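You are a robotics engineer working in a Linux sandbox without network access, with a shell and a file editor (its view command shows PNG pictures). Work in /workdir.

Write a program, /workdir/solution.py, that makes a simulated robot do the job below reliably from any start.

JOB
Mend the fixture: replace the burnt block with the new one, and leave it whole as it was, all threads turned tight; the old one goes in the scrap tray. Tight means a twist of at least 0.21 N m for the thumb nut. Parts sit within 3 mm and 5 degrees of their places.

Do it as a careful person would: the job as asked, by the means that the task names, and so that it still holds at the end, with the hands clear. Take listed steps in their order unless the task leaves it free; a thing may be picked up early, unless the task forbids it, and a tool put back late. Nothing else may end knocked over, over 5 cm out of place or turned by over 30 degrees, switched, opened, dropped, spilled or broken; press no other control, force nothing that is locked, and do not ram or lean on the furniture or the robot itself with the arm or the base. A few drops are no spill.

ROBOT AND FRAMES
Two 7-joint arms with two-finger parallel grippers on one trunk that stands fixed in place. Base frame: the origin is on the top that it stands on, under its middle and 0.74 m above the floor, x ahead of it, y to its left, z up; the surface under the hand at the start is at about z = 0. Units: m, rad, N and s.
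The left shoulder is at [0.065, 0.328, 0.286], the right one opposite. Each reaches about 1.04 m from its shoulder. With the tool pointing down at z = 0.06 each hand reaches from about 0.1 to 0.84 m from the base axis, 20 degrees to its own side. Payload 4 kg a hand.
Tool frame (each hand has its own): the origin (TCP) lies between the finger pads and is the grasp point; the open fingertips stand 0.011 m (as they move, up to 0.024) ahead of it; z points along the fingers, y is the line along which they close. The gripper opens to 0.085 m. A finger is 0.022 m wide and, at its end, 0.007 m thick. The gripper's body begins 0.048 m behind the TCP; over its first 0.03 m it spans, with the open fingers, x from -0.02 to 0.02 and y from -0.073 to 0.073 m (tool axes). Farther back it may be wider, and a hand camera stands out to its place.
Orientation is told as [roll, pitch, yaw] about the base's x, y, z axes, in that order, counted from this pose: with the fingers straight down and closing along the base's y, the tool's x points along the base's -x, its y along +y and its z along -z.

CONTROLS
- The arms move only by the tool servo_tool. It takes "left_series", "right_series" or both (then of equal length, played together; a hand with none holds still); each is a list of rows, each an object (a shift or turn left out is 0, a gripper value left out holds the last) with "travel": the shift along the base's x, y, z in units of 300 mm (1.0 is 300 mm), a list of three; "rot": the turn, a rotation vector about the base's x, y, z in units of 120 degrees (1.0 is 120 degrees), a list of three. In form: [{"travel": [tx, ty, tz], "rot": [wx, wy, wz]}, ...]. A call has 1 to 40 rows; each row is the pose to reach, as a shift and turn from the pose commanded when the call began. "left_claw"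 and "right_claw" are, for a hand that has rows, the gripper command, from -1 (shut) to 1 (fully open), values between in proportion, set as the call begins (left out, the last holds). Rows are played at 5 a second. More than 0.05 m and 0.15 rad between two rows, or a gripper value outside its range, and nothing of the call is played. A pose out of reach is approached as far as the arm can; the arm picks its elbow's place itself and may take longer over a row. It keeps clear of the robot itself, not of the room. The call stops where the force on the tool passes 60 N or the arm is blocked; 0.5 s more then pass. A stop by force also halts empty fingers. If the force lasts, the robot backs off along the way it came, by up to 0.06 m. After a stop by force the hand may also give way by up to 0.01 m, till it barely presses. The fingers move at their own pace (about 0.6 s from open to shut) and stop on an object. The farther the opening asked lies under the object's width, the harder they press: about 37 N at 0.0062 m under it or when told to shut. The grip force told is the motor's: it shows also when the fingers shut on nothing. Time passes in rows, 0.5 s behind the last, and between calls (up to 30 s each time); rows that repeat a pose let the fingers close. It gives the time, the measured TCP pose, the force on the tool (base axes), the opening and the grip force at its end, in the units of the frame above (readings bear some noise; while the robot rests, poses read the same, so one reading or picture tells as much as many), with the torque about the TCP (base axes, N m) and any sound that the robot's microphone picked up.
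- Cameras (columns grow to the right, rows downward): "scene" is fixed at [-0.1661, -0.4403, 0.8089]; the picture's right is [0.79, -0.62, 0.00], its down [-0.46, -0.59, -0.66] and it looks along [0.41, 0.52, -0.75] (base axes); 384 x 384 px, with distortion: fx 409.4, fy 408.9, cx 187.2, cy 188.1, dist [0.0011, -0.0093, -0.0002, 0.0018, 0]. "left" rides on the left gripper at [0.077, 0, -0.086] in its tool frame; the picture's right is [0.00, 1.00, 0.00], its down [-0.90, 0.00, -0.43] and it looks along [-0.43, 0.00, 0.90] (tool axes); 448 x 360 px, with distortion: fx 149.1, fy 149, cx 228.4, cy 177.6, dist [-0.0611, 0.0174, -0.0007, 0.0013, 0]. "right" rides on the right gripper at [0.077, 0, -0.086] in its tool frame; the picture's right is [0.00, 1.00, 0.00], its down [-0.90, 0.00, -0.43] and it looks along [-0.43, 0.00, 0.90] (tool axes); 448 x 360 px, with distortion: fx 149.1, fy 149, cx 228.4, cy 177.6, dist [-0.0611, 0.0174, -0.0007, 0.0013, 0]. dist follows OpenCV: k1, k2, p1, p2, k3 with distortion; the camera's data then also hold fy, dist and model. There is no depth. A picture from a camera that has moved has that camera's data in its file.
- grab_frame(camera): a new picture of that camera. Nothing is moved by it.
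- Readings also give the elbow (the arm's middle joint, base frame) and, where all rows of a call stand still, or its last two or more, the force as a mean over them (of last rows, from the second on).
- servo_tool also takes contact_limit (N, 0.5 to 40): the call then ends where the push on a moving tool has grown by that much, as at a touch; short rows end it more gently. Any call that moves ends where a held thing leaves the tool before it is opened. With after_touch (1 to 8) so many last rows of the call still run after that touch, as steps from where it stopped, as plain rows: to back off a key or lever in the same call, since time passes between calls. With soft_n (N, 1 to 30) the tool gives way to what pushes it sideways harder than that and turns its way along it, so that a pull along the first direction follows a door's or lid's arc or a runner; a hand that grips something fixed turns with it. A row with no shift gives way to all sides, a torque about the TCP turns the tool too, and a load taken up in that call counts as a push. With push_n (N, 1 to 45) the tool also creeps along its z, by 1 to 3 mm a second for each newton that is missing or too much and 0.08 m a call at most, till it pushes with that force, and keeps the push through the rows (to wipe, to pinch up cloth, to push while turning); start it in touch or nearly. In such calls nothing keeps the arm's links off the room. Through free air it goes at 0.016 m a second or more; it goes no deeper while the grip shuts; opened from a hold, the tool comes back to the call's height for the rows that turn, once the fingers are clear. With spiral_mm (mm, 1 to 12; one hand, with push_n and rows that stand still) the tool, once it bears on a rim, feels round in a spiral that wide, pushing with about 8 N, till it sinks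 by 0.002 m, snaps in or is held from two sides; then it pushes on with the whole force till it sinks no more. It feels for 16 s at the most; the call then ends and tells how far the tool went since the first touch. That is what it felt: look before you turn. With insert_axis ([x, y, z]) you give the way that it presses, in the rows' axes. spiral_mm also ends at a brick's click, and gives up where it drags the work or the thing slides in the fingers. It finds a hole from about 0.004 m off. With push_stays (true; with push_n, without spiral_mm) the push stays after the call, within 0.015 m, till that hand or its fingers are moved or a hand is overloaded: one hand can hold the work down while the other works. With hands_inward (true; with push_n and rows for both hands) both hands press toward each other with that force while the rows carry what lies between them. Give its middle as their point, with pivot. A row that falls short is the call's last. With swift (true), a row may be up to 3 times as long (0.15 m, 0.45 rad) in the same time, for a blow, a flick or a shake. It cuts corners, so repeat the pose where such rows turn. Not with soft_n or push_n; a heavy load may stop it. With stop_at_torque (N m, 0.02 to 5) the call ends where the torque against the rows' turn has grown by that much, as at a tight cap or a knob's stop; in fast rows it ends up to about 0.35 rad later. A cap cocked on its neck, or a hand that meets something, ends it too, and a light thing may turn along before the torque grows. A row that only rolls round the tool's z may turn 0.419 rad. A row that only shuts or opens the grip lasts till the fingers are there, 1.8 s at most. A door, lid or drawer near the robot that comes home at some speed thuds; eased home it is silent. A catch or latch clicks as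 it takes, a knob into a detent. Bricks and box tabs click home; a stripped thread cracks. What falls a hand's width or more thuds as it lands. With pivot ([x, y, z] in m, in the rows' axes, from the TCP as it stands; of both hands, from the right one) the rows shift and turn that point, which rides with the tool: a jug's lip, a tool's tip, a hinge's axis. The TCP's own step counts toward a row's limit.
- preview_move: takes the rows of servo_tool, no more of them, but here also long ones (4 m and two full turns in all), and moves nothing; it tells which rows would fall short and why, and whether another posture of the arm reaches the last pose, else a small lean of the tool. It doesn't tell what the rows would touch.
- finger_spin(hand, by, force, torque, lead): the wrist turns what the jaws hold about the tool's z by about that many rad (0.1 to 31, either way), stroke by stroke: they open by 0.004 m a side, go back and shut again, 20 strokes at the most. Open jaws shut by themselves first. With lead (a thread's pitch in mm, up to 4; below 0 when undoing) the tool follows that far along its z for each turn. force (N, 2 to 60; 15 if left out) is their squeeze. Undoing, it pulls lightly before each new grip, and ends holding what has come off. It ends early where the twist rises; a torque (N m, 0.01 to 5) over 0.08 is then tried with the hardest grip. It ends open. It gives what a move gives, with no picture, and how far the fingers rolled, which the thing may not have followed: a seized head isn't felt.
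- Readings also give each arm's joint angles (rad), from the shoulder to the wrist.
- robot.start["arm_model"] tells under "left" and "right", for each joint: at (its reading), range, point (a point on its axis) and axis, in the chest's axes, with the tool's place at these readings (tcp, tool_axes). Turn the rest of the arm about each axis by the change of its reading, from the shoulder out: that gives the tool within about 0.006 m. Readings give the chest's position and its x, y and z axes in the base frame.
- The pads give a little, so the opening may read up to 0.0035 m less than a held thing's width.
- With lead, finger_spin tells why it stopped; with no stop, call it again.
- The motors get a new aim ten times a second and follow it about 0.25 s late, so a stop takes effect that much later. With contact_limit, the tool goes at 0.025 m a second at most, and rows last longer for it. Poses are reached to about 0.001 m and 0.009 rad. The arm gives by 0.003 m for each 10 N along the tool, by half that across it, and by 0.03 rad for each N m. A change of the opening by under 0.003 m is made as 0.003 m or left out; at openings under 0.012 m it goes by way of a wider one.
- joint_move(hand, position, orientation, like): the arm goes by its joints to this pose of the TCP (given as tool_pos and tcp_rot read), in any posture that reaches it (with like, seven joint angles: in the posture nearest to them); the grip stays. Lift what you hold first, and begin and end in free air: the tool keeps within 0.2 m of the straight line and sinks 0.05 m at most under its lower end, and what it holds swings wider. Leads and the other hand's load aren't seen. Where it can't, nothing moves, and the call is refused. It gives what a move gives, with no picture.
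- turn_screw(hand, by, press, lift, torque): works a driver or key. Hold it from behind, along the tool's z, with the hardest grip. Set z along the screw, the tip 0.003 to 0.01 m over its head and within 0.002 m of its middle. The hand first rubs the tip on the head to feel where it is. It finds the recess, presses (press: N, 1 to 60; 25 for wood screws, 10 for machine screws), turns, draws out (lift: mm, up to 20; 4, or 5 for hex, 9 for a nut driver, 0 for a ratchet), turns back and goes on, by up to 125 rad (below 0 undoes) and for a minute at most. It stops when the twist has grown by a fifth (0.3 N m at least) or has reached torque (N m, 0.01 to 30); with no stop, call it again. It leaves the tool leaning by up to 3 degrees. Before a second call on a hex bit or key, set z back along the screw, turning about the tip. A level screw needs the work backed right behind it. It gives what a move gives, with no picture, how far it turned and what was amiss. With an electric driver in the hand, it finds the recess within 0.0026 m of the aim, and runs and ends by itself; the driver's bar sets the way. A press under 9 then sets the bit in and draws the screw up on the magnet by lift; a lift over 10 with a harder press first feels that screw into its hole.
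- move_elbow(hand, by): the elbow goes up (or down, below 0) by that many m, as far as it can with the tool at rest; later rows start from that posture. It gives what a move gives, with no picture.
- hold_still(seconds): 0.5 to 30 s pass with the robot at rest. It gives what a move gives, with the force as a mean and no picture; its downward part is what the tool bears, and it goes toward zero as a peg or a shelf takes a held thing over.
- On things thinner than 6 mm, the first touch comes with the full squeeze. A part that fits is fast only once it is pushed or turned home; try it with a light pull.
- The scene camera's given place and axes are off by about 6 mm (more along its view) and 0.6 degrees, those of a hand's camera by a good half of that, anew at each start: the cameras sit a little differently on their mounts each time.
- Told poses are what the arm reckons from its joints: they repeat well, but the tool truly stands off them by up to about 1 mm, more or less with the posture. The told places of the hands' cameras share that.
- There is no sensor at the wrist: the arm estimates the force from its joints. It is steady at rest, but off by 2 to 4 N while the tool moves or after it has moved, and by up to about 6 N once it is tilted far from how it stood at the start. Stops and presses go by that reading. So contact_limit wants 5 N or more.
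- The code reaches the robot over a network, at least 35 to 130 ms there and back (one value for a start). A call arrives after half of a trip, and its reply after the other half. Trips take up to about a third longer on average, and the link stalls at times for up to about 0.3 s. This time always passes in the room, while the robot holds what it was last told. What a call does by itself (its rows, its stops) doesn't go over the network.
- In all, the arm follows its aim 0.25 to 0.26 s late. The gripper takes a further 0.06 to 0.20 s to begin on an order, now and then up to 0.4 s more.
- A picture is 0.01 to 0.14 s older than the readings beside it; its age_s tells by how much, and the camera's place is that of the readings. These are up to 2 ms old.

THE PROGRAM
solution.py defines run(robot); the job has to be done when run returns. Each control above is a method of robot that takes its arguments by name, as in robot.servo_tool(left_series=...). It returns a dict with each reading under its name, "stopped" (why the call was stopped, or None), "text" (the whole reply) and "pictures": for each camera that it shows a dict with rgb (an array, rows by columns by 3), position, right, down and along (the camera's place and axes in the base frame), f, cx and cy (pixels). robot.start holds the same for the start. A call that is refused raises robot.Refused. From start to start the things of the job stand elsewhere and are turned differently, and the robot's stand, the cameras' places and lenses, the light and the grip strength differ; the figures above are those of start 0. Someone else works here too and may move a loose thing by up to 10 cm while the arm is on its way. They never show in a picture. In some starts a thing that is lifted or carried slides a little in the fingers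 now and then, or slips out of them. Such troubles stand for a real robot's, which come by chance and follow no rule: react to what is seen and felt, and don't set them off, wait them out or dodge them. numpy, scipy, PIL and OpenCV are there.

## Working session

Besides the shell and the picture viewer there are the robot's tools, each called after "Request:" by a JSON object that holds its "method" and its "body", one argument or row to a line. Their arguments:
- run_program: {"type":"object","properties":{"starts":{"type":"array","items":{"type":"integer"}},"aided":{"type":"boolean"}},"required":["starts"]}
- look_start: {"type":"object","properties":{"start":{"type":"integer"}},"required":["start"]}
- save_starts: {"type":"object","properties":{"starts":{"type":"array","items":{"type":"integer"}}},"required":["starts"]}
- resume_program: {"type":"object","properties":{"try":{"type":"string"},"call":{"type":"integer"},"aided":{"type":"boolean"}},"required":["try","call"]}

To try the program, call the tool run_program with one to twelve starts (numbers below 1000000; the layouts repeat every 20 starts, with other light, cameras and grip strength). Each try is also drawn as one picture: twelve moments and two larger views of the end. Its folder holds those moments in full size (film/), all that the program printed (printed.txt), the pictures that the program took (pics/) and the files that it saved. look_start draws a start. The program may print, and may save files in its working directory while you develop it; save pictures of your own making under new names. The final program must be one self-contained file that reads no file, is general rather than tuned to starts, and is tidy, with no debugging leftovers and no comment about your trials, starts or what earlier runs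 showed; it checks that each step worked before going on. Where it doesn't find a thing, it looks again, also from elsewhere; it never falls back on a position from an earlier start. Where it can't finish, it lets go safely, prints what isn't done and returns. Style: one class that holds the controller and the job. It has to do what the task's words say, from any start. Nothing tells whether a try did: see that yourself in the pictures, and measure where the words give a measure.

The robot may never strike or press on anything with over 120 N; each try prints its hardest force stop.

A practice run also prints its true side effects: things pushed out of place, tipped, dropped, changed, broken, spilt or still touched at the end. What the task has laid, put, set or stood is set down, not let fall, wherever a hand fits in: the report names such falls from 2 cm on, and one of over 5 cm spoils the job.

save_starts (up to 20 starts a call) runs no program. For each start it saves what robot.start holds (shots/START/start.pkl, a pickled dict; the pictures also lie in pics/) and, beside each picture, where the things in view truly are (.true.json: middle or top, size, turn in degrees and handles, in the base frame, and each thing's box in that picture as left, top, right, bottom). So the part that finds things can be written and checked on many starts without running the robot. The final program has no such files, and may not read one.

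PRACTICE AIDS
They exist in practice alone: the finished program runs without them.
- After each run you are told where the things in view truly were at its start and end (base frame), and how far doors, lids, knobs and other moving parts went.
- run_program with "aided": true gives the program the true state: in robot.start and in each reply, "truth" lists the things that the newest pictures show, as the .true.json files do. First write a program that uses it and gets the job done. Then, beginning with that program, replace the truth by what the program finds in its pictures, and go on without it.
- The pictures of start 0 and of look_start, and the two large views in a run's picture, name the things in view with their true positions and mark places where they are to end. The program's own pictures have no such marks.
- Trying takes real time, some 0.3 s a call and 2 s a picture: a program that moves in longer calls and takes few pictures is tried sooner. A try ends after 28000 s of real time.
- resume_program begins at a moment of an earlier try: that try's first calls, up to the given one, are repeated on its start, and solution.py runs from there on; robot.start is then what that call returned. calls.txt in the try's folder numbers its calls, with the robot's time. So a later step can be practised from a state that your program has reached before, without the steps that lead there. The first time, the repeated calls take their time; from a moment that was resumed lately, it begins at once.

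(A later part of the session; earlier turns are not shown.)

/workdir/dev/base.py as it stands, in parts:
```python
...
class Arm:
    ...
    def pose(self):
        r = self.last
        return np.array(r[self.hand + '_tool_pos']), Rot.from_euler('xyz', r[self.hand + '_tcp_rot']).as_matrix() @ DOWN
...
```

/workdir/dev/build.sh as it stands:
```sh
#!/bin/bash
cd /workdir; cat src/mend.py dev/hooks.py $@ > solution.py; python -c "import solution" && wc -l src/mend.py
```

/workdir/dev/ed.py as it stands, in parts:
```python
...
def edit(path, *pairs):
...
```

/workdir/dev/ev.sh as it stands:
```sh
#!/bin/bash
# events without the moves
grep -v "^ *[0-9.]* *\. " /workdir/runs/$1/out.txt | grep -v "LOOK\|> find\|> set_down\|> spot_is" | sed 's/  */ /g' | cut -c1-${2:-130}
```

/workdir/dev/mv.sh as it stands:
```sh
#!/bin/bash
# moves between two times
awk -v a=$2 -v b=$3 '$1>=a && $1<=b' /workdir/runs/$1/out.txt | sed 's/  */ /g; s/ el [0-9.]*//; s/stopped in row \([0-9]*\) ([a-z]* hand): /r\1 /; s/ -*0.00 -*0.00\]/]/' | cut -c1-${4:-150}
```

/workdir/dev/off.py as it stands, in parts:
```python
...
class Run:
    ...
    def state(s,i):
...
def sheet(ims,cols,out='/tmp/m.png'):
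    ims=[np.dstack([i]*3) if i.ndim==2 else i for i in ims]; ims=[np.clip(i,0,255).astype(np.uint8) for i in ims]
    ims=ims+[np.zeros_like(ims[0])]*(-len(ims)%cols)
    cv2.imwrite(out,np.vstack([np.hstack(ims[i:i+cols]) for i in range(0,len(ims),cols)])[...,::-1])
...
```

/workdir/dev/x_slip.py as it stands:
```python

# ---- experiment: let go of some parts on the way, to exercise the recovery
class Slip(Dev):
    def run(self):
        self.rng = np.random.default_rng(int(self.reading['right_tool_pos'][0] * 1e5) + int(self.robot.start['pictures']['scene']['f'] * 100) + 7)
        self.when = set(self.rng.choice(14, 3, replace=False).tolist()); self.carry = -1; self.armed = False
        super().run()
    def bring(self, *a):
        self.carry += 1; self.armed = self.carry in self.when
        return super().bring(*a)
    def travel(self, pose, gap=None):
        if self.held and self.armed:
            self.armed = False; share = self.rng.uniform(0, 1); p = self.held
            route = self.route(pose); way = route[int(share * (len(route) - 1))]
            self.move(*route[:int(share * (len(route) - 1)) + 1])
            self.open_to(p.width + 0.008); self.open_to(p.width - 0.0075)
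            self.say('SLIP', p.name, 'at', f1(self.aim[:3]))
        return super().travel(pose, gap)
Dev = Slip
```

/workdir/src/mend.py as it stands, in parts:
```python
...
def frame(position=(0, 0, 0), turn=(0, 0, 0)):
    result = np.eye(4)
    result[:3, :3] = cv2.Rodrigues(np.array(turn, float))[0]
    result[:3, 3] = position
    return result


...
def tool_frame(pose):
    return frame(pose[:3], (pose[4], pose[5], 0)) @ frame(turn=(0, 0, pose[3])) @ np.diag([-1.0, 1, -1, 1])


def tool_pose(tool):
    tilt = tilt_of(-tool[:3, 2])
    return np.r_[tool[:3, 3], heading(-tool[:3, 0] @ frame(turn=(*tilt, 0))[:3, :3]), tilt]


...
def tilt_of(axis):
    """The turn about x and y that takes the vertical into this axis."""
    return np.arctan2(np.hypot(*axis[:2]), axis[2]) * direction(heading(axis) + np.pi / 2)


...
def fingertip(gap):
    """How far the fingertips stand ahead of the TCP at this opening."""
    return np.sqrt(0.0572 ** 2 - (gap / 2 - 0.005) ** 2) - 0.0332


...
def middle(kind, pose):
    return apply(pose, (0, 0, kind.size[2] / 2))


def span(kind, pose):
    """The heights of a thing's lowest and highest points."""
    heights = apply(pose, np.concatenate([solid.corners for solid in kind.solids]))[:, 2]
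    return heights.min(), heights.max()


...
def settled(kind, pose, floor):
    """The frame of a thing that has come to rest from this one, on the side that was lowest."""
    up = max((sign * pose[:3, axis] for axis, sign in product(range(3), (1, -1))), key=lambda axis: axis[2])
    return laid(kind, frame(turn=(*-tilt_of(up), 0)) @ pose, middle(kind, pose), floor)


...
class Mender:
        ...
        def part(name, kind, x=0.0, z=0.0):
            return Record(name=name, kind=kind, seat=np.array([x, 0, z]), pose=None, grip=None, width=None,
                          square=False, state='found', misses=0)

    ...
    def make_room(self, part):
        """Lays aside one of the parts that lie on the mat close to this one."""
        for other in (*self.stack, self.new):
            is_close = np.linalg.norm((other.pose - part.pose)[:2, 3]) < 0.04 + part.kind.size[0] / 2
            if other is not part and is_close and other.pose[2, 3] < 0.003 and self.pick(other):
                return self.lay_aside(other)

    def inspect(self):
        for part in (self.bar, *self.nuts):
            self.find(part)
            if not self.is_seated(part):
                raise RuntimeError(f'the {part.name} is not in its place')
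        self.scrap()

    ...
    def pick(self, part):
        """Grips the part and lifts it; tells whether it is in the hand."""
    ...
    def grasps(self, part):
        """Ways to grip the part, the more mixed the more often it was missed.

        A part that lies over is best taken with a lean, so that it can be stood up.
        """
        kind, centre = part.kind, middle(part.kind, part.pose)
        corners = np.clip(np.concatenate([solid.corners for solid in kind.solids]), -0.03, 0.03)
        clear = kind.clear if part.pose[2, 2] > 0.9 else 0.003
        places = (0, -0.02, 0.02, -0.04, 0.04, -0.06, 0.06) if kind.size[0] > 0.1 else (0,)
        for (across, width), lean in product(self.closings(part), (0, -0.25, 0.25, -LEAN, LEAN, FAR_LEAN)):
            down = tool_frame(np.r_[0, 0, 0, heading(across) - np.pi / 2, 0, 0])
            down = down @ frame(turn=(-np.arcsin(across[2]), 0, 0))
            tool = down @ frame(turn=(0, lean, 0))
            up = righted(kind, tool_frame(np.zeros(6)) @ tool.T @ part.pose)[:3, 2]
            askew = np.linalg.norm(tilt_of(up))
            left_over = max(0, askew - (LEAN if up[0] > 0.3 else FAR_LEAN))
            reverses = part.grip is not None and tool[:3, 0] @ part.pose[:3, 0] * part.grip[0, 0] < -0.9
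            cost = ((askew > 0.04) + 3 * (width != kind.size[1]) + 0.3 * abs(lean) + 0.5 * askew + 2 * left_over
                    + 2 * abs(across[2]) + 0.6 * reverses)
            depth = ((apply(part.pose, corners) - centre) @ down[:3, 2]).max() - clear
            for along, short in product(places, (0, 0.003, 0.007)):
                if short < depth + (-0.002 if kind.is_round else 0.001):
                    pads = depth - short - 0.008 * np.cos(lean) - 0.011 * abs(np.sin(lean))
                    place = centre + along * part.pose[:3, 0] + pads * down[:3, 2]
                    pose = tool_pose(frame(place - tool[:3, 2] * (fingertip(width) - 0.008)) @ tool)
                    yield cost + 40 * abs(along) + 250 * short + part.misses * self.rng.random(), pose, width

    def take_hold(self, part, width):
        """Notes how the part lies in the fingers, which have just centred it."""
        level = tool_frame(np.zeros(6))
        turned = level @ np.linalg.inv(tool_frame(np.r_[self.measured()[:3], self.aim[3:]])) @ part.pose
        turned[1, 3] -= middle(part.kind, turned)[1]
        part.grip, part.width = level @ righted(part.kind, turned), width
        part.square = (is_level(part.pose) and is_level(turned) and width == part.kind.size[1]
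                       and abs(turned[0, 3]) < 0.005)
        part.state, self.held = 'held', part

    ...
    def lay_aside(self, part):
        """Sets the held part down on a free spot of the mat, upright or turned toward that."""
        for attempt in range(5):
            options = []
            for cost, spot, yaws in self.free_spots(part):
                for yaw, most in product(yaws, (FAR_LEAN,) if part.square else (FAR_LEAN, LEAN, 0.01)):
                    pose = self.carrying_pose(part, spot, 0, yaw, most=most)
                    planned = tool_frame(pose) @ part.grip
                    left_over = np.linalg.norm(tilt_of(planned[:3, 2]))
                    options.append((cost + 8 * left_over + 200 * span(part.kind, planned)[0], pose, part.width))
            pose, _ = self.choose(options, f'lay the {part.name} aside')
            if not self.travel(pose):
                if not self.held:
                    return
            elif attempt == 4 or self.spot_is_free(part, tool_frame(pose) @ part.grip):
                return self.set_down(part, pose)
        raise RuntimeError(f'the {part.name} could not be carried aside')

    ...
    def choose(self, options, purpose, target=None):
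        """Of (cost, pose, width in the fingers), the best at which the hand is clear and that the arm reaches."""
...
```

Request:
{"method": "run_program", "body": {
  "starts": [46,47,50,55,58,52,40,41,44,48,53,57],
  "aided": true
}}

```text
start 46: the program ran to its end; ended at 1641 s after 919 calls; force stops 0; side effects: none; picture: runs/032_start46/film.png
truly, at the start (base frame, m): new block middle [0.073, 0.092, 0.013], turned -102.0 degrees; nest plate middle [0.205, 0.13, 0.033], turned -90.0 degrees; bridge bar middle [0.205, 0.13, 0.065], turned -90.0 degrees; white sleeve middle [0.205, 0.19, 0.051], turned -90.0 degrees; white sleeve middle [0.205, 0.07, 0.051], turned -90.0 degrees; thumb nut middle [0.205, 0.19, 0.083], turned -90.0 degrees; thumb nut middle [0.205, 0.07, 0.083], turned -90.0 degrees; burnt block middle [0.205, 0.13, 0.025], turned -90.0 degrees; scrap tray top [0.145, -0.2, 0.004], turned -93.0 degrees; fixture leaflet middle [0.463, 0.147, 0.133], turned -84.0 degrees; scrap tray middle [0.145, -0.2, 0.014], turned -93.0 degrees
truly, at the end (base frame, m): new block middle [0.205, 0.13, 0.025], turned 90.0 degrees; nest plate middle [0.205, 0.13, 0.033], turned -90.0 degrees; bridge bar middle [0.205, 0.13, 0.065], turned -90.0 degrees; white sleeve middle [0.205, 0.07, 0.051], turned -80.0 degrees; thumb nut middle [0.205, 0.19, 0.083], turned -3.0 degrees; thumb nut middle [0.205, 0.07, 0.083], turned 108.0 degrees; burnt block middle [0.144, -0.2, 0.017], turned -114.0 degrees; scrap tray top [0.142, -0.203, 0.004], turned -92.0 degrees; scrap tray middle [0.142, -0.203, 0.014], turned -92.0 degrees

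start 47: the program ran to its end; ended at 1217 s after 633 calls; force stops 0; side effects: none; picture: runs/032_start47/film.png
truly, at the start (base frame, m): new block middle [0.111, 0.202, 0.013], turned -62.0 degrees; nest plate middle [0.205, 0.13, 0.033], turned -90.0 degrees; bridge bar middle [0.205, 0.13, 0.065], turned -90.0 degrees; thumb nut middle [0.205, 0.19, 0.083], turned -90.0 degrees; thumb nut middle [0.205, 0.07, 0.083], turned -90.0 degrees; scrap tray top [0.145, -0.2, 0.004], turned -93.0 degrees; fixture leaflet middle [0.439, 0.176, 0.133], turned -82.0 degrees
truly, at the end (base frame, m): new block middle [0.205, 0.13, 0.025], turned 90.0 degrees; nest plate middle [0.204, 0.13, 0.033], turned -90.0 degrees; bridge bar middle [0.206, 0.13, 0.065], turned 90.0 degrees; white sleeve middle [0.205, 0.07, 0.051], turned -73.0 degrees; thumb nut middle [0.205, 0.19, 0.083], turned 20.0 degrees; thumb nut middle [0.205, 0.07, 0.083], turned 124.0 degrees; burnt block middle [0.147, -0.2, 0.017], turned -118.0 degrees; scrap tray top [0.145, -0.2, 0.004], turned -93.0 degrees; scrap tray middle [0.145, -0.2, 0.014], turned -93.0 degrees

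start 50: the program ran to its end; ended at 1188 s after 640 calls; force stops 0; side effects: none; picture: runs/032_start50/film.png
truly, at the start (base frame, m): new block middle [0.08, 0.118, 0.013], turned 18.0 degrees; nest plate middle [0.205, 0.23, 0.033], turned -90.0 degrees; bridge bar middle [0.205, 0.23, 0.065], turned -90.0 degrees; white sleeve middle [0.205, 0.29, 0.051], turned -90.0 degrees; white sleeve middle [0.205, 0.17, 0.051], turned -90.0 degrees; thumb nut middle [0.205, 0.29, 0.083], turned -90.0 degrees; thumb nut middle [0.205, 0.17, 0.083], turned -90.0 degrees; scrap tray top [0.232, -0.053, 0.004], turned 173.0 degrees; fixture leaflet middle [0.489, 0.291, 0.133], turned -91.0 degrees; scrap tray middle [0.232, -0.053, 0.014], turned 173.0 degrees
truly, at the end (base frame, m): new block middle [0.205, 0.23, 0.025], turned 90.0 degrees; nest plate middle [0.205, 0.23, 0.033], turned -91.0 degrees; bridge bar middle [0.204, 0.23, 0.065], turned -90.0 degrees; white sleeve middle [0.205, 0.29, 0.051], turned -33.0 degrees; white sleeve middle [0.205, 0.17, 0.051], turned -34.0 degrees; thumb nut middle [0.205, 0.29, 0.083], turned 66.0 degrees; thumb nut middle [0.205, 0.17, 0.083], turned 29.0 degrees; burnt block middle [0.232, -0.05, 0.017], turned -112.0 degrees; scrap tray top [0.232, -0.053, 0.004], turned 173.0 degrees; scrap tray middle [0.232, -0.053, 0.014], turned 173.0 degrees

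start 55: the program ran to its end; ended at 892 s after 541 calls; force stops 0; side effects: none; picture: runs/032_start55/film.png
truly, at the start (base frame, m): new block middle [0.305, 0.113, 0.013], turned 67.0 degrees; nest plate middle [0.205, 0.08, 0.033], turned -90.0 degrees; bridge bar middle [0.205, 0.08, 0.065], turned -90.0 degrees; white sleeve middle [0.205, 0.14, 0.051], turned -90.0 degrees; white sleeve middle [0.205, 0.02, 0.051], turned -90.0 degrees; thumb nut middle [0.205, 0.14, 0.083], turned -90.0 degrees; thumb nut middle [0.205, 0.02, 0.083], turned -90.0 degrees; burnt block middle [0.205, 0.08, 0.025], turned -90.0 degrees; scrap tray top [0.243, -0.159, 0.004], turned -26.0 degrees; fixture leaflet middle [0.474, 0.168, 0.133], turned -82.0 degrees; scrap tray middle [0.243, -0.159, 0.014], turned -26.0 degrees
truly, at the end (base frame, m): new block middle [0.333, 0.133, 0.013], turned 70.0 degrees; nest plate middle [0.204, 0.079, 0.033], turned -90.0 degrees; bridge bar middle [0.353, -0.307, 0.013], turned -177.0 degrees; white sleeve middle [0.205, 0.14, 0.051], turned -91.0 degrees; white sleeve middle [0.205, 0.02, 0.051], turned -86.0 degrees; thumb nut middle [0.351, -0.221, 0.008], turned -54.0 degrees; thumb nut middle [0.28, -0.071, 0.008], turned 46.0 degrees; burnt block middle [0.205, 0.08, 0.025], turned -90.0 degrees; scrap tray top [0.243, -0.159, 0.004], turned -26.0 degrees; scrap tray middle [0.243, -0.159, 0.014], turned -26.0 degrees
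Stopped: the bridge bar could not be brought to its place. Not done: take off a bridge bar; take off a sleeve; take off a sleeve; take off a nest plate; put the burnt block in the tray; fit a new block; fit a nest plate; fit a sleeve; fit a sleeve; fit a bridge bar; fit a thumb nut; fit a thumb nut; check the finished job

start 58: the program ran to its end; ended at 1141 s after 618 calls; force stops 0; side effects: none; picture: runs/032_start58/film.png
truly, at the start (base frame, m): new block middle [0.239, 0.074, 0.013], turned -136.0 degrees; nest plate middle [0.205, 0.23, 0.033], turned -90.0 degrees; bridge bar middle [0.205, 0.23, 0.065], turned -90.0 degrees; white sleeve middle [0.205, 0.29, 0.051], turned -90.0 degrees; white sleeve middle [0.205, 0.17, 0.051], turned -90.0 degrees; thumb nut middle [0.205, 0.29, 0.083], turned -90.0 degrees; thumb nut middle [0.205, 0.17, 0.083], turned -90.0 degrees; scrap tray top [0.145, -0.1, 0.004], turned -93.0 degrees; fixture leaflet middle [0.441, 0.221, 0.133], turned -86.0 degrees; scrap tray middle [0.145, -0.1, 0.014], turned -93.0 degrees
truly, at the end (base frame, m): new block middle [0.205, 0.23, 0.025], turned -90.0 degrees; nest plate middle [0.206, 0.23, 0.033], turned -90.0 degrees; bridge bar middle [0.205, 0.23, 0.065], turned -90.0 degrees; white sleeve middle [0.205, 0.29, 0.051], turned -79.0 degrees; white sleeve middle [0.205, 0.17, 0.051], turned -109.0 degrees; thumb nut middle [0.205, 0.29, 0.083], turned 76.0 degrees; thumb nut middle [0.205, 0.17, 0.083], turned 104.0 degrees; burnt block middle [0.145, -0.079, 0.017], turned -108.0 degrees; scrap tray top [0.145, -0.1, 0.004], turned -93.0 degrees; scrap tray middle [0.145, -0.1, 0.014], turned -93.0 degrees

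start 52: the program ran to its end; ended at 1334 s after 759 calls; force stops 0; side effects: none; picture: runs/032_start52/film.png
truly, at the start (base frame, m): new block middle [0.141, -0.022, 0.013], turned -131.0 degrees; nest plate middle [0.105, 0.13, 0.033], turned -90.0 degrees; bridge bar middle [0.105, 0.13, 0.065], turned -90.0 degrees; white sleeve middle [0.105, 0.19, 0.051], turned -90.0 degrees; white sleeve middle [0.105, 0.07, 0.051], turned -90.0 degrees; thumb nut middle [0.105, 0.19, 0.083], turned -90.0 degrees; thumb nut middle [0.105, 0.07, 0.083], turned -90.0 degrees; fixture leaflet middle [0.338, 0.143, 0.133], turned -86.0 degrees
truly, at the end (base frame, m): new block middle [0.105, 0.13, 0.025], turned -89.0 degrees; nest plate middle [0.105, 0.13, 0.033], turned -90.0 degrees; bridge bar middle [0.105, 0.131, 0.065], turned -90.0 degrees; white sleeve middle [0.105, 0.07, 0.051], turned -63.0 degrees; thumb nut middle [0.105, 0.19, 0.083], turned -48.0 degrees; thumb nut middle [0.105, 0.07, 0.083], turned 92.0 degrees; burnt block middle [0.049, -0.202, 0.017], turned -85.0 degrees; scrap tray top [0.045, -0.2, 0.004], turned -93.0 degrees; scrap tray middle [0.045, -0.2, 0.014], turned -93.0 degrees

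start 40: the program ran to its end; ended at 1286 s after 710 calls; force stops 0; side effects: none; picture: runs/032_start40/film.png
truly, at the start (base frame, m): new block middle [0.192, -0.017, 0.013], turned 38.0 degrees; nest plate middle [0.205, 0.13, 0.033], turned -90.0 degrees; bridge bar middle [0.205, 0.13, 0.065], turned -90.0 degrees; white sleeve middle [0.205, 0.19, 0.051], turned -90.0 degrees; white sleeve middle [0.205, 0.07, 0.051], turned -90.0 degrees; thumb nut middle [0.205, 0.19, 0.083], turned -90.0 degrees; thumb nut middle [0.205, 0.07, 0.083], turned -90.0 degrees; scrap tray top [0.145, -0.2, 0.004], turned -93.0 degrees; fixture leaflet middle [0.5, 0.174, 0.133], turned -84.0 degrees; scrap tray middle [0.145, -0.2, 0.014], turned -93.0 degrees
truly, at the end (base frame, m): new block middle [0.205, 0.13, 0.025], turned 90.0 degrees; nest plate middle [0.205, 0.13, 0.033], turned -90.0 degrees; bridge bar middle [0.205, 0.13, 0.065], turned -90.0 degrees; white sleeve middle [0.205, 0.07, 0.051], turned -86.0 degrees; thumb nut middle [0.205, 0.19, 0.083], turned -4.0 degrees; thumb nut middle [0.205, 0.07, 0.083], turned 62.0 degrees; burnt block middle [0.14, -0.205, 0.017], turned 53.0 degrees; scrap tray top [0.145, -0.2, 0.004], turned -93.0 degrees; scrap tray middle [0.145, -0.2, 0.014], turned -93.0 degrees

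start 41: the program ran to its end; ended at 1207 s after 657 calls; force stops 0; side effects: none; picture: runs/032_start41/film.png
truly, at the start (base frame, m): new block middle [0.068, 0.102, 0.013], turned 130.0 degrees; nest plate middle [0.205, 0.23, 0.033], turned -90.0 degrees; bridge bar middle [0.205, 0.23, 0.065], turned -90.0 degrees; white sleeve middle [0.205, 0.29, 0.051], turned -90.0 degrees; white sleeve middle [0.205, 0.17, 0.051], turned -90.0 degrees; thumb nut middle [0.205, 0.29, 0.083], turned -90.0 degrees; thumb nut middle [0.205, 0.17, 0.083], turned -90.0 degrees; scrap tray top [0.145, -0.1, 0.004], turned -93.0 degrees; fixture leaflet middle [0.442, 0.327, 0.133], turned -79.0 degrees
truly, at the end (base frame, m): new block middle [0.205, 0.23, 0.025], turned 90.0 degrees; nest plate middle [0.205, 0.229, 0.033], turned -90.0 degrees; bridge bar middle [0.205, 0.231, 0.065], turned -90.0 degrees; white sleeve middle [0.204, 0.29, 0.051], turned -81.0 degrees; white sleeve middle [0.205, 0.17, 0.051], turned -82.0 degrees; thumb nut middle [0.205, 0.29, 0.083], turned 3.0 degrees; thumb nut middle [0.205, 0.17, 0.083], turned 62.0 degrees; burnt block middle [0.146, -0.078, 0.017], turned -107.0 degrees; scrap tray top [0.145, -0.1, 0.004], turned -93.0 degrees; scrap tray middle [0.145, -0.1, 0.014], turned -93.0 degrees

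start 44: the program ran to its end; ended at 1237 s after 654 calls; force stops 0; side effects: none; picture: runs/032_start44/film.png
truly, at the start (base frame, m): new block middle [0.213, -0.049, 0.013], turned 167.0 degrees; nest plate middle [0.205, 0.13, 0.033], turned -90.0 degrees; bridge bar middle [0.205, 0.13, 0.065], turned -90.0 degrees; white sleeve middle [0.205, 0.19, 0.051], turned -90.0 degrees; white sleeve middle [0.205, 0.07, 0.051], turned -90.0 degrees; thumb nut middle [0.205, 0.19, 0.083], turned -90.0 degrees; thumb nut middle [0.205, 0.07, 0.083], turned -90.0 degrees; burnt block middle [0.205, 0.13, 0.025], turned -90.0 degrees; scrap tray top [0.145, -0.2, 0.004], turned -93.0 degrees; fixture leaflet middle [0.503, 0.203, 0.133], turned -93.0 degrees
truly, at the end (base frame, m): new block middle [0.205, 0.13, 0.025], turned -90.0 degrees; nest plate middle [0.206, 0.131, 0.033], turned -90.0 degrees; bridge bar middle [0.205, 0.131, 0.065], turned -90.0 degrees; white sleeve middle [0.205, 0.19, 0.051], turned -70.0 degrees; white sleeve middle [0.206, 0.07, 0.051], turned 112.0 degrees; thumb nut middle [0.205, 0.19, 0.083], turned -8.0 degrees; thumb nut middle [0.205, 0.07, 0.083], turned -45.0 degrees; burnt block middle [0.147, -0.202, 0.017], turned -124.0 degrees; scrap tray top [0.145, -0.2, 0.004], turned -93.0 degrees; scrap tray middle [0.145, -0.2, 0.014], turned -93.0 degrees

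start 48: the program ran to its end; ended at 1250 s after 655 calls; force stops 0; side effects: none; picture: runs/032_start48/film.png
truly, at the start (base frame, m): new block middle [0.245, -0.015, 0.013], turned 31.0 degrees; nest plate middle [0.205, 0.13, 0.033], turned -90.0 degrees; bridge bar middle [0.205, 0.13, 0.065], turned -90.0 degrees; white sleeve middle [0.205, 0.19, 0.051], turned -90.0 degrees; white sleeve middle [0.205, 0.07, 0.051], turned -90.0 degrees; thumb nut middle [0.205, 0.19, 0.083], turned -90.0 degrees; thumb nut middle [0.205, 0.07, 0.083], turned -90.0 degrees; burnt block middle [0.205, 0.13, 0.025], turned -90.0 degrees; scrap tray top [0.145, -0.2, 0.004], turned -93.0 degrees; fixture leaflet middle [0.497, 0.179, 0.133], turned -82.0 degrees; scrap tray middle [0.145, -0.2, 0.014], turned -93.0 degrees
truly, at the end (base frame, m): new block middle [0.205, 0.13, 0.025], turned 90.0 degrees; nest plate middle [0.205, 0.13, 0.033], turned -90.0 degrees; bridge bar middle [0.205, 0.13, 0.065], turned -90.0 degrees; white sleeve middle [0.205, 0.07, 0.051], turned -100.0 degrees; thumb nut middle [0.205, 0.19, 0.083], turned 30.0 degrees; thumb nut middle [0.205, 0.07, 0.083], turned 18.0 degrees; burnt block middle [0.144, -0.201, 0.017], turned -117.0 degrees; scrap tray top [0.145, -0.2, 0.004], turned -93.0 degrees; scrap tray middle [0.145, -0.2, 0.014], turned -93.0 degrees

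start 53: the program ran to its end; ended at 1297 s after 739 calls; force stops 0; side effects: none; picture: runs/032_start53/film.png
truly, at the start (base frame, m): new block middle [0.201, 0.025, 0.013], turned 158.0 degrees; nest plate middle [0.155, 0.18, 0.033], turned -90.0 degrees; bridge bar middle [0.155, 0.18, 0.065], turned -90.0 degrees; white sleeve middle [0.155, 0.24, 0.051], turned -90.0 degrees; white sleeve middle [0.155, 0.12, 0.051], turned -90.0 degrees; thumb nut middle [0.155, 0.24, 0.083], turned -90.0 degrees; thumb nut middle [0.155, 0.12, 0.083], turned -90.0 degrees; burnt block middle [0.155, 0.18, 0.025], turned -90.0 degrees; scrap tray top [0.095, -0.15, 0.004], turned -93.0 degrees; fixture leaflet middle [0.438, 0.185, 0.133], turned -86.0 degrees
truly, at the end (base frame, m): new block middle [0.155, 0.18, 0.025], turned -90.0 degrees; nest plate middle [0.155, 0.181, 0.033], turned -90.0 degrees; bridge bar middle [0.155, 0.181, 0.065], turned -90.0 degrees; white sleeve middle [0.155, 0.241, 0.051], turned -60.0 degrees; white sleeve middle [0.155, 0.12, 0.051], turned -68.0 degrees; thumb nut middle [0.155, 0.24, 0.083], turned -180.0 degrees; thumb nut middle [0.155, 0.12, 0.083], turned 16.0 degrees; burnt block middle [0.093, -0.147, 0.017], turned -69.0 degrees; scrap tray top [0.095, -0.15, 0.004], turned -93.0 degrees; scrap tray middle [0.095, -0.15, 0.014], turned -93.0 degrees

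start 57: the program ran to its end; ended at 748 s after 480 calls; force stops 0; side effects: none; picture: runs/032_start57/film.png
truly, at the start (base frame, m): new block middle [0.282, -0.093, 0.013], turned 81.0 degrees; nest plate middle [0.195, -0.23, 0.033], turned 90.0 degrees; bridge bar middle [0.195, -0.23, 0.065], turned 90.0 degrees; white sleeve middle [0.195, -0.29, 0.051], turned 90.0 degrees; white sleeve middle [0.195, -0.17, 0.051], turned 90.0 degrees; thumb nut middle [0.195, -0.29, 0.083], turned 90.0 degrees; thumb nut middle [0.195, -0.17, 0.083], turned 90.0 degrees; burnt block middle [0.195, -0.23, 0.025], turned 90.0 degrees; scrap tray top [0.255, 0.1, 0.004], turned 87.0 degrees
truly, at the end (base frame, m): new block middle [0.195, -0.23, 0.025], turned 90.0 degrees; nest plate middle [0.196, -0.229, 0.033], turned 90.0 degrees; bridge bar middle [0.18, -0.01, 0.011], turned 135.0 degrees; white sleeve middle [0.195, -0.29, 0.051], turned 113.0 degrees; white sleeve middle [0.201, -0.073, 0.009], turned 1.0 degrees; thumb nut middle [0.331, -0.16, 0.008], turned -147.0 degrees; thumb nut middle [0.3, -0.22, 0.008], turned -53.0 degrees; burnt block middle [0.256, 0.099, 0.017], turned 121.0 degrees; scrap tray top [0.255, 0.1, 0.004], turned 87.0 degrees; scrap tray middle [0.255, 0.1, 0.014], turned 87.0 degrees; fixture leaflet middle [-0.102, -0.286, 0.133], turned 92.0 degrees
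Stopped: the sleeve could not be brought to its place. Not done: fit a sleeve; fit a bridge bar; fit a thumb nut; fit a thumb nut; check the finished job
```

```bash
cd /workdir; dev/ev.sh 032_start55 150 | awk '$1>480' | grep "DETECT\|SLIP\|NOT SQ\|FALSE\|lay_aside\|preview\|make_room" | head -50; echo; dev/ev.sh 032_start57 150 | awk '$1>540' | grep "DETECT\|SLIP\|NOT SQ\|FALSE\|lay_aside\|preview\|make_room" | head -40
```

```text
 480.3 < grasp FALSE
 480.3 < pick FALSE
 490.9 DETECT bridge bar 0.84 place [249.1 153.2 25.3] at [249.2 153.4 25.1] up [0.91 0.40 0.00] E [5.7 2.8 0.1] yaw -0.2 tilt 90/90
 508.9 < grasp FALSE
 508.9 < pick FALSE
 508.9 > make_room bridge bar
 508.9 < grasp FALSE
 508.9 < pick FALSE
 520.2 DETECT bridge bar 0.84 place [247.0 151.9 25.1] at [247.0 151.9 25.3] up [0.90 0.44 0.00] E [5.4 3.6 0.3] yaw 0.1 tilt 90/90
 537.8 < grasp FALSE
 537.8 < pick FALSE
 548.3 DETECT bridge bar 0.83 place [242.5 152.5 20.0] at [248.9 151.1 25.3] up [0.81 0.58 -0.00] E [4.8 3.6 0.3] yaw -0.3 tilt 90/90
 566.3 < grasp FALSE
 566.3 < pick FALSE
 577.8 DETECT bridge bar 0.72 place [220.0 205.0 20.0] at [247.3 151.2 25.3] up [0.88 0.48 0.00] E [5.6 3.1 0.3] yaw -0.4 tilt 90/90
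 596.1 < grasp FALSE
 596.1 < pick FALSE
 596.1 > make_room bridge bar
 596.1 < grasp FALSE
 596.1 < pick FALSE
 607.8 DETECT bridge bar 0.80 place [245.0 150.0 20.0] at [249.5 151.1 25.3] up [0.79 0.61 -0.00] E [5.3 3.8 0.3] yaw 0.5 tilt 90/90
 624.6 < grasp FALSE
 624.6 < pick FALSE
 636.6 DETECT bridge bar 0.80 place [212.5 212.5 20.0] at [247.9 151.1 24.9] up [0.86 0.50 -0.00] E [5.1 3.1 -0.1] yaw 0.2 tilt 90/90
 655.1 < grasp FALSE
 655.1 < pick FALSE
 666.5 DETECT bridge bar 0.79 place [212.5 200.0 20.0] at [247.3 149.6 27.5] up [0.75 0.61 -0.25] E [1.9 2.3 1.9] yaw -0.1 tilt 76/90
 685.0 < grasp FALSE
 685.0 < pick FALSE
 685.0 > make_room bridge bar
 701.8 < grasp FALSE
 701.8 < pick FALSE
 715.3 DETECT bridge bar 0.70 place [207.5 195.0 20.0] at [252.0 151.7 25.1] up [0.70 0.71 -0.00] E [4.2 5.0 0.1] yaw -0.4 tilt 90/90
 733.0 NOT SQUARE bridge bar width 0.022 up in tool [0.00 1.00 -0.00] at [20.5 -11.0 13.4]
 737.9 > lay_aside bridge bar
 765.0 DETECT bridge bar 0.72 place [425.0 -335.0 20.0] at [364.6 -345.7 13.1] up [0.25 -0.97 0.00] E [2.1 -5.5 0.1] yaw -0.2 tilt 90/90
 782.2 NOT SQUARE bridge bar width 0.022 up in tool [-0.00 1.00 0.00] at [-0.2 -11.0 13.4]
 787.7 > lay_aside bridge bar
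 814.8 NOT SQUARE bridge bar width 0.022 up in tool [0.00 1.00 0.00] at [0.2 -11.0 13.3]
 820.2 > lay_aside bridge bar
 846.4 NOT SQUARE bridge bar width 0.022 up in tool [-0.00 1.00 0.00] at [0.4 -11.0 13.2]
 848.1 < pick FALSE
 856.1 DETECT bridge bar 0.83 place [350.6 -305.3 13.0] at [350.8 -305.5 13.1] up [-0.01 -1.00 -0.00] E [-0.2 0.4 0.1] yaw -0.4 tilt 90/90
 872.8 NOT SQUARE bridge bar width 0.022 up in tool [-0.00 1.00 0.00] at [0.5 -11.0 16.5]
 878.2 > lay_aside bridge bar

 628.8 SLIP sleeve at [188.8 -147.5 145.0]
 631.4 < sits_true FALSE
 640.0 DETECT sleeve 0.81 place [207.5 -90.0 20.0] at [201.0 -73.5 10.1] up [0.01 -1.00 0.00] E [-0.0 -0.5 1.1] yaw 0.0 tilt 90/90
 640.0 < grasp FALSE
 640.0 < pick FALSE
 648.8 DETECT sleeve 0.87 place [201.5 -73.7 10.1] at [201.3 -73.3 10.1] up [0.01 -1.00 0.00] E [0.3 -0.3 1.1] yaw -0.0 tilt 90/90
 648.8 < grasp FALSE
 648.8 < pick FALSE
 648.8 > make_room sleeve
 657.5 DETECT sleeve 0.89 place [200.7 -73.7 10.1] at [200.9 -73.6 10.1] up [0.01 -1.00 0.00] E [-0.1 -0.6 1.1] yaw 0.0 tilt 90/90
 657.5 < grasp FALSE
 657.5 < pick FALSE
 666.0 DETECT sleeve 0.90 place [201.0 -73.8 10.1] at [200.9 -73.2 10.1] up [0.02 -1.00 -0.00] E [-0.1 -0.2 1.1] yaw 0.0 tilt 90/90
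 666.0 < grasp FALSE
 666.0 < pick FALSE
 674.3 DETECT sleeve 0.88 place [200.3 -73.4 10.1] at [200.9 -73.4 10.1] up [0.01 -1.00 0.00] E [-0.1 -0.4 1.1] yaw 0.0 tilt 90/90
 674.3 < grasp FALSE
 674.3 < pick FALSE
 674.3 > make_room sleeve
 683.1 DETECT sleeve 0.90 place [201.3 -73.8 10.1] at [201.2 -73.2 10.1] up [0.02 -1.00 -0.00] E [0.2 -0.2 1.1] yaw 0.0 tilt 90/90
 683.1 < grasp FALSE
 683.1 < pick FALSE
 691.7 DETECT sleeve 0.89 place [200.6 -73.5 10.1] at [200.8 -73.6 10.1] up [-0.02 1.00 -0.00] E [-0.2 -0.6 1.1] yaw 0.0 tilt 90/90
 691.7 < grasp FALSE
 691.7 < pick FALSE
 700.6 DETECT sleeve 0.90 place [201.1 -74.1 10.1] at [201.0 -73.4 10.1] up [0.02 -1.00 -0.00] E [0.0 -0.4 1.1] yaw 0.0 tilt 90/90
 700.6 < grasp FALSE
 700.6 < pick FALSE
 700.6 > make_room sleeve
 709.4 DETECT sleeve 0.90 place [200.8 -73.7 10.1] at [200.9 -73.6 10.1] up [-0.01 1.00 -0.00] E [-0.1 -0.6 1.1] yaw 0.0 tilt 90/90
 709.4 < grasp FALSE
 709.4 < pick FALSE
 718.1 DETECT sleeve 0.91 place [201.2 -73.6 10.1] at [201.0 -73.1 10.1] up [0.02 -1.00 -0.00] E [0.0 -0.1 1.1] yaw 0.0 tilt 90/90
 718.1 < grasp FALSE
 718.1 < pick FALSE
 726.9 DETECT sleeve 0.90 place [200.6 -73.5 10.1] at [200.9 -73.5 10.1] up [0.02 -1.00 0.00] E [-0.1 -0.5 1.1] yaw 0.0 tilt 90/90
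 726.9 < grasp FALSE
 726.9 < pick FALSE
 726.9 > make_room sleeve
 735.5 DETECT sleeve 0.90 place [201.3 -73.3 10.1] at [201.1 -73.1 10.1] up [0.02 -1.00 -0.00] E [0.1 -0.1 1.1] yaw 0.0 tilt 90/90
```

```bash
cd /workdir/dev; cat > /tmp/v.py <<'E'
import sys; sys.path.insert(0,'/workdir/dev')
from off import *
ims=[]
for name,t in (('032_start57',640),('032_start57',648),('032_start55',490),('032_start55',500),('032_start55',765),('032_start55',810)):
    r=Run(name)
    i=min(range(len(r.L)),key=lambda i:abs(r.L[i]['time']-t))
    m,v,l=r.state(i)
    ims.append(v.image[20:330,60:400])
sheet(ims,3)
r=Run('032_start57')
i=min(range(len(r.L)),key=lambda i:abs(r.L[i]['time']-648))
m,v,l=r.state(i)
for p in m.parts: print(p.name, middle(p.kind,p.pose), p.pose[:3,0])
E
python /tmp/v.py; cd ..; dev/mv.sh 032_start55 490 510 170 | sed 's/ q \[[^]]*\]//' | grep -v "LOOK\|> find" | head -16;  dev/mv.sh 032_start55 765 835 170 | sed 's/ q \[[^]]*\]//' | grep -v "LOOK\|> find" | head -44
```

```text
burnt block [0.26 0.1  0.02] [-0.51  0.86  0.  ]
nest plate [ 0.2  -0.23  0.03] [ 0.  1. -0.]
sleeve [ 0.2  -0.29  0.05] [-0.16  0.99  0.  ]
sleeve [ 0.2  -0.07  0.01] [ 0. -0. -1.]
bridge bar [ 0.18 -0.01  0.01] [-0.71  0.71  0.  ]
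thumb nut [ 0.33 -0.16  0.01] [ 1. -0.  0.]
thumb nut [ 0.3  -0.22  0.01] [0.71 0.71 0.  ]
new block [ 0.2  -0.23  0.02] [0.01 1.   0.  ]
scrap tray [0.26 0.1  0.01] [0.06 1.   0.  ]
 490.9 . 9 to [249.1 153.2 145.0] [0.35] err [0.6 0.5 -0.1] [2 2 4] F [1 0 0] gap [36.0] 
 490.9 DETECT bridge bar 0.84 place [249.1 153.2 25.3] at [249.2 153.4 25.1] up [0.91 0.40 0.00] E [5.7 2.8 0.1] yaw -0.2 tilt 90/90
 490.9 > pick bridge bar
 490.9 > grasp bridge bar
 500.0 . 17 to [231.5 193.5 145.0] [-1.16 -0.23 -0.10] err [0.1 0.4 0.3] [-1 -1 0] F [-0 1 -0] gap [36.0] 
 503.4 . 8 to [231.5 193.5 76.7] [-1.16 -0.23 -0.10] err [0.3 0.2 -0.1] [-1 -1 0] F [-1 -1 0] gap [36.0] 
 503.4 fit bridge bar 0.92 at [238.8 148.7 25.1] moved [-0.3 -0.2 0.0] E [5.4 2.6 0.1] yaw -0.1 tilt 90/90
 504.5 . 2 to [231.1 193.3 76.7] [-1.16 -0.23 -0.10] err [0.8 0.6 0.2] [-1 1 1] F [-0 -1 0] gap [36.0] 
 506.7 . 8 to [231.1 193.3 40.7] [-1.16 -0.23 -0.10] err [0.3 0.6 -0.2] [-1 -1 0] F [0 -1 -1] gap [36.0] 
 507.8 . 1 to [231.1 193.3 40.7] [-1.16 -0.23 -0.10] err [0.3 0.6 -0.3] [-1 -1 0] F [0 -1 -1] gap [14.1] 
 508.9 . 1 to [231.1 193.3 40.7] [-1.16 -0.23 -0.10] err [0.3 0.6 -0.3] [2 -1 -0] F [0 -1 -1] gap [36.0] 
 508.9 < grasp FALSE
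 508.9 < pick FALSE
 508.9 > make_room bridge bar
 508.9 > pick new block
 508.9 > grasp new block
 765.0 . 9 to [425.0 -335.0 145.0] [-4.90] err [0.2 0.3 -0.7] [-1 -6 -4] F [2 0 -1] gap [36.3] 
 765.0 DETECT bridge bar 0.72 place [425.0 -335.0 20.0] at [364.6 -345.7 13.1] up [0.25 -0.97 0.00] E [2.1 -5.5 0.1] yaw -0.2 tilt 90/90
 765.0 > pick bridge bar
 765.0 > grasp bridge bar
 773.9 . 17 to [364.6 -345.7 145.0] [-2.88] err [-0.2 0.1 -0.7] [4 2 3] F [2 0 -2] gap [36.3] 
 777.9 . 10 to [364.6 -345.7 62.8] [-2.88] err [0.4 -0.1 -0.5] [2 1 4] F [1 1 0] gap [36.3] 
 777.9 fit bridge bar 0.93 at [361.6 -335.2 13.2] moved [-0.2 -0.1 0.0] E [1.8 -5.6 0.2] yaw -0.4 tilt 90/90
 778.9 . 2 to [364.3 -345.8 62.8] [-2.88] err [0.9 0.1 -0.3] [2 2 3] F [1 1 0] gap [36.3] 
 781.1 . 8 to [364.3 -345.8 26.8] [-2.88] err [0.1 0.4 -0.5] [2 1 4] F [2 -0 -0] gap [36.3] 
 782.2 . 1 to [364.3 -345.8 26.8] [-2.88] err [0.1 0.4 -0.3] [2 1 4] F [2 -0 -0] gap [21.9] 
 782.2 NOT SQUARE bridge bar width 0.022 up in tool [-0.00 1.00 0.00] at [-0.2 -11.0 13.4]
 787.7 . 13 to [364.3 -345.8 145.0] [-2.88] err [0.1 -0.1 -0.7] [2 1 4] F [1 0 -3] gap [21.9] 
 787.7 > lay_aside bridge bar
 790.2 . 9 to [350.2 -293.0 145.0] [-3.14 -0.55 0.00] err [0.4 0.2 -0.1] [-0 4 -5] F [0 -0 -3] gap [21.9] 
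 790.2 > spot_is_free bridge bar
 790.2 > set_down bridge bar
 791.4 . 3 to [350.2 -293.0 83.8] [-3.14 -0.55 0.00] err [-0.3 0.3 -1.0] [-1 2 1] F [-1 -1 -2] gap [21.9] 
 793.7 . 8 to [350.2 -293.0 43.8] [-3.14 -0.55 0.00] err [0.5 -0.3 -0.6] [-1 2 1] F [1 -0 -2] gap [21.9] 
 795.5 . 6 to [350.2 -293.0 30.8] [-3.14 -0.55 0.00] err [0.1 0.2 -0.1] [-1 2 1] F [2 0 -1] gap [21.9] 
 796.4 . 2 to [350.2 -293.0 27.8] [-3.14 -0.55 0.00] err [0.0 0.0 1.2] [-1 2 1] F [1 -0 3] gap [21.9] 
 797.5 . 3 to [350.2 -293.0 21.8] [-3.14 -0.55 0.00] err [0.2 0.3 7.2] [1 4 -0] F [1 0 1] gap [21.9] STOP r2 the force on the tool change
 798.4 . 2 to [350.4 -292.7 26.6] [-3.14 -0.55 -0.00] err [0.0 0.0 2.3] [-2 -2 1] F [1 -0 6] gap [21.9] 
 799.6 . 1 to [350.4 -292.7 28.4] [-3.14 -0.55 -0.00] err [-0.2 -1.3 0.4] [-2 -6 1] F [1 -2 3] gap [36.9] 
 801.8 . 6 to [350.4 -274.5 58.3] [-3.14 -0.55 -0.00] err [0.2 -0.2 0.3] [0 0 0] F [-0 -1 -1] gap [36.3] 
 803.1 . 4 to [350.4 -274.5 145.0] [-3.14 -0.55 -0.00] err [0.2 -0.2 -0.1] [-2 0 1] F [-0 -2 -2] gap [36.3] 
 804.7 . 5 to [350.4 -274.5 145.0] [-3.14] err [-0.2 0.1 -0.2] [1 -2 5] F [1 -1 -1] gap [36.3] 
 804.7 fit bridge bar 0.71 at [350.1 -297.3 13.0] moved [0.1 -8.3 -0.0] E [0.0 0.7 0.0] yaw -0.1 tilt 90/90
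 804.7 > pick bridge bar
 804.7 > grasp bridge bar
 806.4 . 5 to [350.0 -308.3 145.0] [-3.14] err [-0.2 0.1 -0.2] [4 -3 5] F [1 0 -1] gap [36.3] 
 810.4 . 10 to [350.0 -308.3 62.7] [-3.14] err [0.6 0.1 -0.2] [-5 -4 5] F [2 -0 -0] gap [36.3] 
 810.4 fit bridge bar 0.94 at [350.2 -297.1 13.0] moved [0.2 0.2 0.0] E [0.2 0.9 0.0] yaw -0.2 tilt 90/90
 811.5 . 2 to [350.2 -308.1 62.7] [-3.14] err [0.3 -0.1 -0.1] [-5 -4 3] F [2 -0 -1] gap [36.3] 
 813.6 . 8 to [350.2 -308.1 26.7] [-3.14] err [-0.1 0.2 -0.5] [-5 -4 5] F [0 0 -1] gap [36.3] 
 814.8 . 1 to [350.2 -308.1 26.7] [-3.14] err [-0.2 0.3 -0.4] [-5 -4 3] F [-0 1 -0] gap [21.9] 
 814.8 NOT SQUARE bridge bar width 0.022 up in tool [0.00 1.00 0.00] at [0.2 -11.0 13.3]
 820.2 . 13 to [350.2 -308.1 145.0] [-3.14] err [-0.1 0.2 -0.2] [-5 -4 3] F [0 1 -3] gap [21.9] 
 820.2 > lay_aside bridge bar
 821.9 . 5 to [349.8 -293.0 145.0] [-3.14 -0.55 0.00] err [0.4 -0.1 0.5] [-6 -1 -1] F [0 -0 -3] gap [21.9] 
 821.9 > spot_is_free bridge bar
 821.9 > set_down bridge bar
 823.1 . 3 to [349.8 -293.0 83.8] [-3.14 -0.55 0.00] err [0.0 0.0 0.1] [-6 -0 1] F [0 -0 -2] gap [21.9] 
 825.5 . 8 to [349.8 -293.0 43.8] [-3.14 -0.55 0.00] err [0.3 -0.8 0.4] [-6 -0 0] F [-0 -0 -3] gap [21.9] 
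 827.2 . 6 to [349.8 -293.0 30.8] [-3.14 -0.55 0.00] err [0.1 0.0 0.2] [-6 -0 0] F [-1 -0 -3] gap [21.9] 
```

View /tmp/m.png

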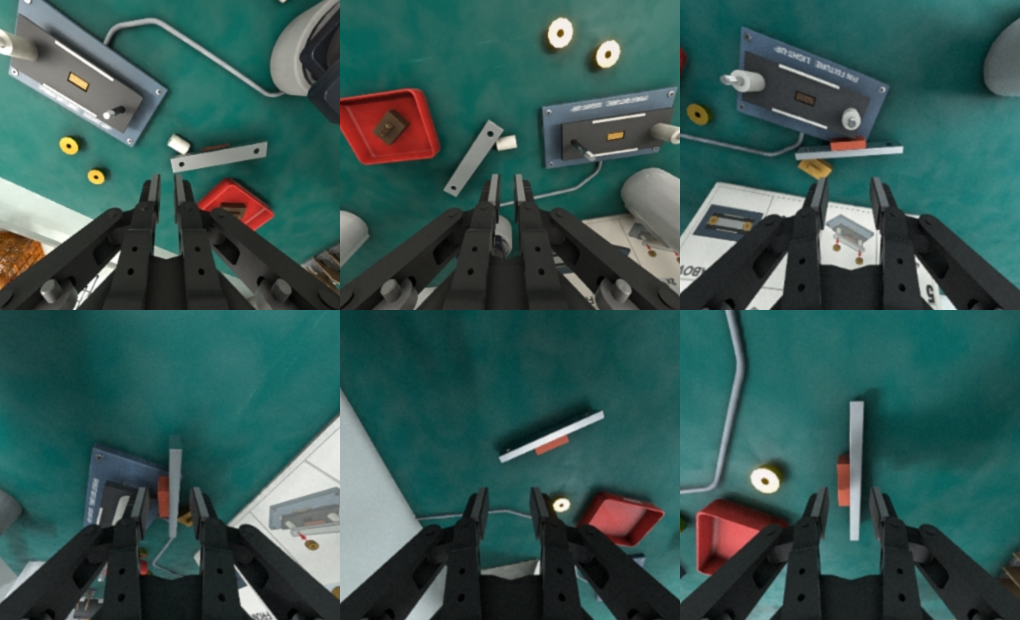

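```bash
cd /workdir; cat > /tmp/e.py <<'E'
import sys; sys.path.insert(0,'/workdir/dev')
from ed import edit
edit('/workdir/src/mend.py',
(('''        """Lays aside one of the parts that lie on the mat close to this one."""''', '''    def inspect(self):'''),
'''        """Lays aside the nearest of the parts that lie on the mat close to this one."""
        def spine(thing):
            along = np.linspace(-0.5, 0.5, 9) * (thing.kind.size[0] - thing.kind.size[1])
            return middle(thing.kind, thing.pose) + along[:, None] * thing.pose[:3, 0]

        def room(other):
            apart = np.linalg.norm(spine(other)[:, None] - spine(part), axis=-1).min()
            return apart - (other.kind.size[1] + part.kind.size[1]) / 2

        for other in sorted((*self.stack, self.new), key=room):
            if other is not part and room(other) < 0.03 and span(other.kind, other.pose)[0] < 0.003:
                if self.pick(other):
                    return self.lay_aside(other)

'''),
("""                    place = centre + along * part.pose[:3, 0] + pads * down[:3, 2]
                    pose = tool_pose(frame(place - tool[:3, 2] * (fingertip(width) - 0.008)) @ tool)
                    yield cost + 40 * abs(along) + 250 * short + part.misses * self.rng.random(), pose, width
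""", """                    missing = kind.solids[0].bottom * (abs(along) > 0.03 and width == kind.size[2])
                    place = centre + part.pose[:3, :3] @ (along, 0, missing / 2) + pads * down[:3, 2]
                    pose = tool_pose(frame(place - tool[:3, 2] * (fingertip(width) - 0.008)) @ tool)
                    yield cost + 40 * abs(along) + 250 * short + part.misses * self.rng.random(), pose, width - missing
"""),
("""        turned[1, 3] -= middle(part.kind, turned)[1]
""", """        turned[1, 3] -= middle(part.kind, turned)[1] * (width in part.kind.size)
"""),
("""                    left_over = np.linalg.norm(tilt_of(planned[:3, 2]))
                    options.append((cost + 8 * left_over + 200 * span(part.kind, planned)[0], pose, part.width))
""", """                    askew = sum(np.linalg.norm(tilt_of(f[:3, 2])) for f in (planned, settled(part.kind, planned, 0)))
                    options.append((cost + 4 * askew + 200 * span(part.kind, planned)[0], pose, part.width))
"""),
)
E
cat dev/ed.py; python /tmp/e.py; grep -n "def make_room" -A18 src/mend.py; awk 'length>120' src/mend.py
```

```text
import sys
def edit(path, *pairs):
    s=open(path).read()
    for a,b in pairs:
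        if isinstance(a,tuple):
            assert s.count(a[0])==1,('start',s.count(a[0]),a[0]); i=s.index(a[0]); j=s.index(a[1],i+1); s=s[:i]+b+s[j:]
        else:
            assert s.count(a)==1,(s.count(a),a); s=s.replace(a,b)
    open(path,'w').write(s)
526:    def make_room(self, part):
527-        """Lays aside the nearest of the parts that lie on the mat close to this one."""
528-        def spine(thing):
529-            along = np.linspace(-0.5, 0.5, 9) * (thing.kind.size[0] - thing.kind.size[1])
530-            return middle(thing.kind, thing.pose) + along[:, None] * thing.pose[:3, 0]
531-
532-        def room(other):
533-            apart = np.linalg.norm(spine(other)[:, None] - spine(part), axis=-1).min()
534-            return apart - (other.kind.size[1] + part.kind.size[1]) / 2
535-
536-        for other in sorted((*self.stack, self.new), key=room):
537-            if other is not part and room(other) < 0.03 and span(other.kind, other.pose)[0] < 0.003:
538-                if self.pick(other):
539-                    return self.lay_aside(other)
540-
541-    def inspect(self):
542-        for part in (self.bar, *self.nuts):
543-            self.find(part)
544-            if not self.is_seated(part):
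```

```bash
cd /workdir/dev; cat > /tmp/v.py <<'E'
import sys; sys.path.insert(0,'/workdir/dev')
from off import *
r=Run('032_start55')
i=min(range(len(r.L)),key=lambda i:abs(r.L[i]['time']-790.2))
m,v,l=r.state(i); part=m.held; print(part.name, part.grip[:3])
m.can_reach=lambda p: True
class Stop(Exception): pass
def travel(p,gap=None):
    pl=tool_frame(p)@part.grip; print('pose',p,'low',span(part.kind,pl)[0],'up',pl[:3,2]); raise Stop
m.travel=travel
t=time.time()
try: m.lay_aside(part)
except Stop: pass
print(time.time()-t)
for tt in (500,810):
    i=min(range(len(r.L)),key=lambda i:abs(r.L[i]['time']-tt))
    m,v,l=r.state(i); m.can_reach=lambda p: True
    print(m.choose(m.grasps(m.bar),'x',m.bar))
E
python /tmp/v.py
```

```text
bridge bar [[ 1.   -0.   -0.   -0.  ]
 [ 0.   -0.    1.   -0.01]
 [-0.   -1.    0.    0.01]]
pose [ 0.36 -0.32  0.04 -3.14 -1.02  0.  ] low 0.012826348200586923 up [-0.   -0.52  0.85]
0.06273341178894043
(array([ 0.24,  0.19,  0.04, -1.16,  0.  , -0.  ]), 0.009999999999999998)
(array([ 0.35, -0.31,  0.03, -3.14, -0.  ,  0.  ]), 0.022)
```

```bash
cd /workdir; dev/build.sh dev/x_slip.py; cp src/mend.py dev/mend_033.py
```

```text
1390 src/mend.py
```

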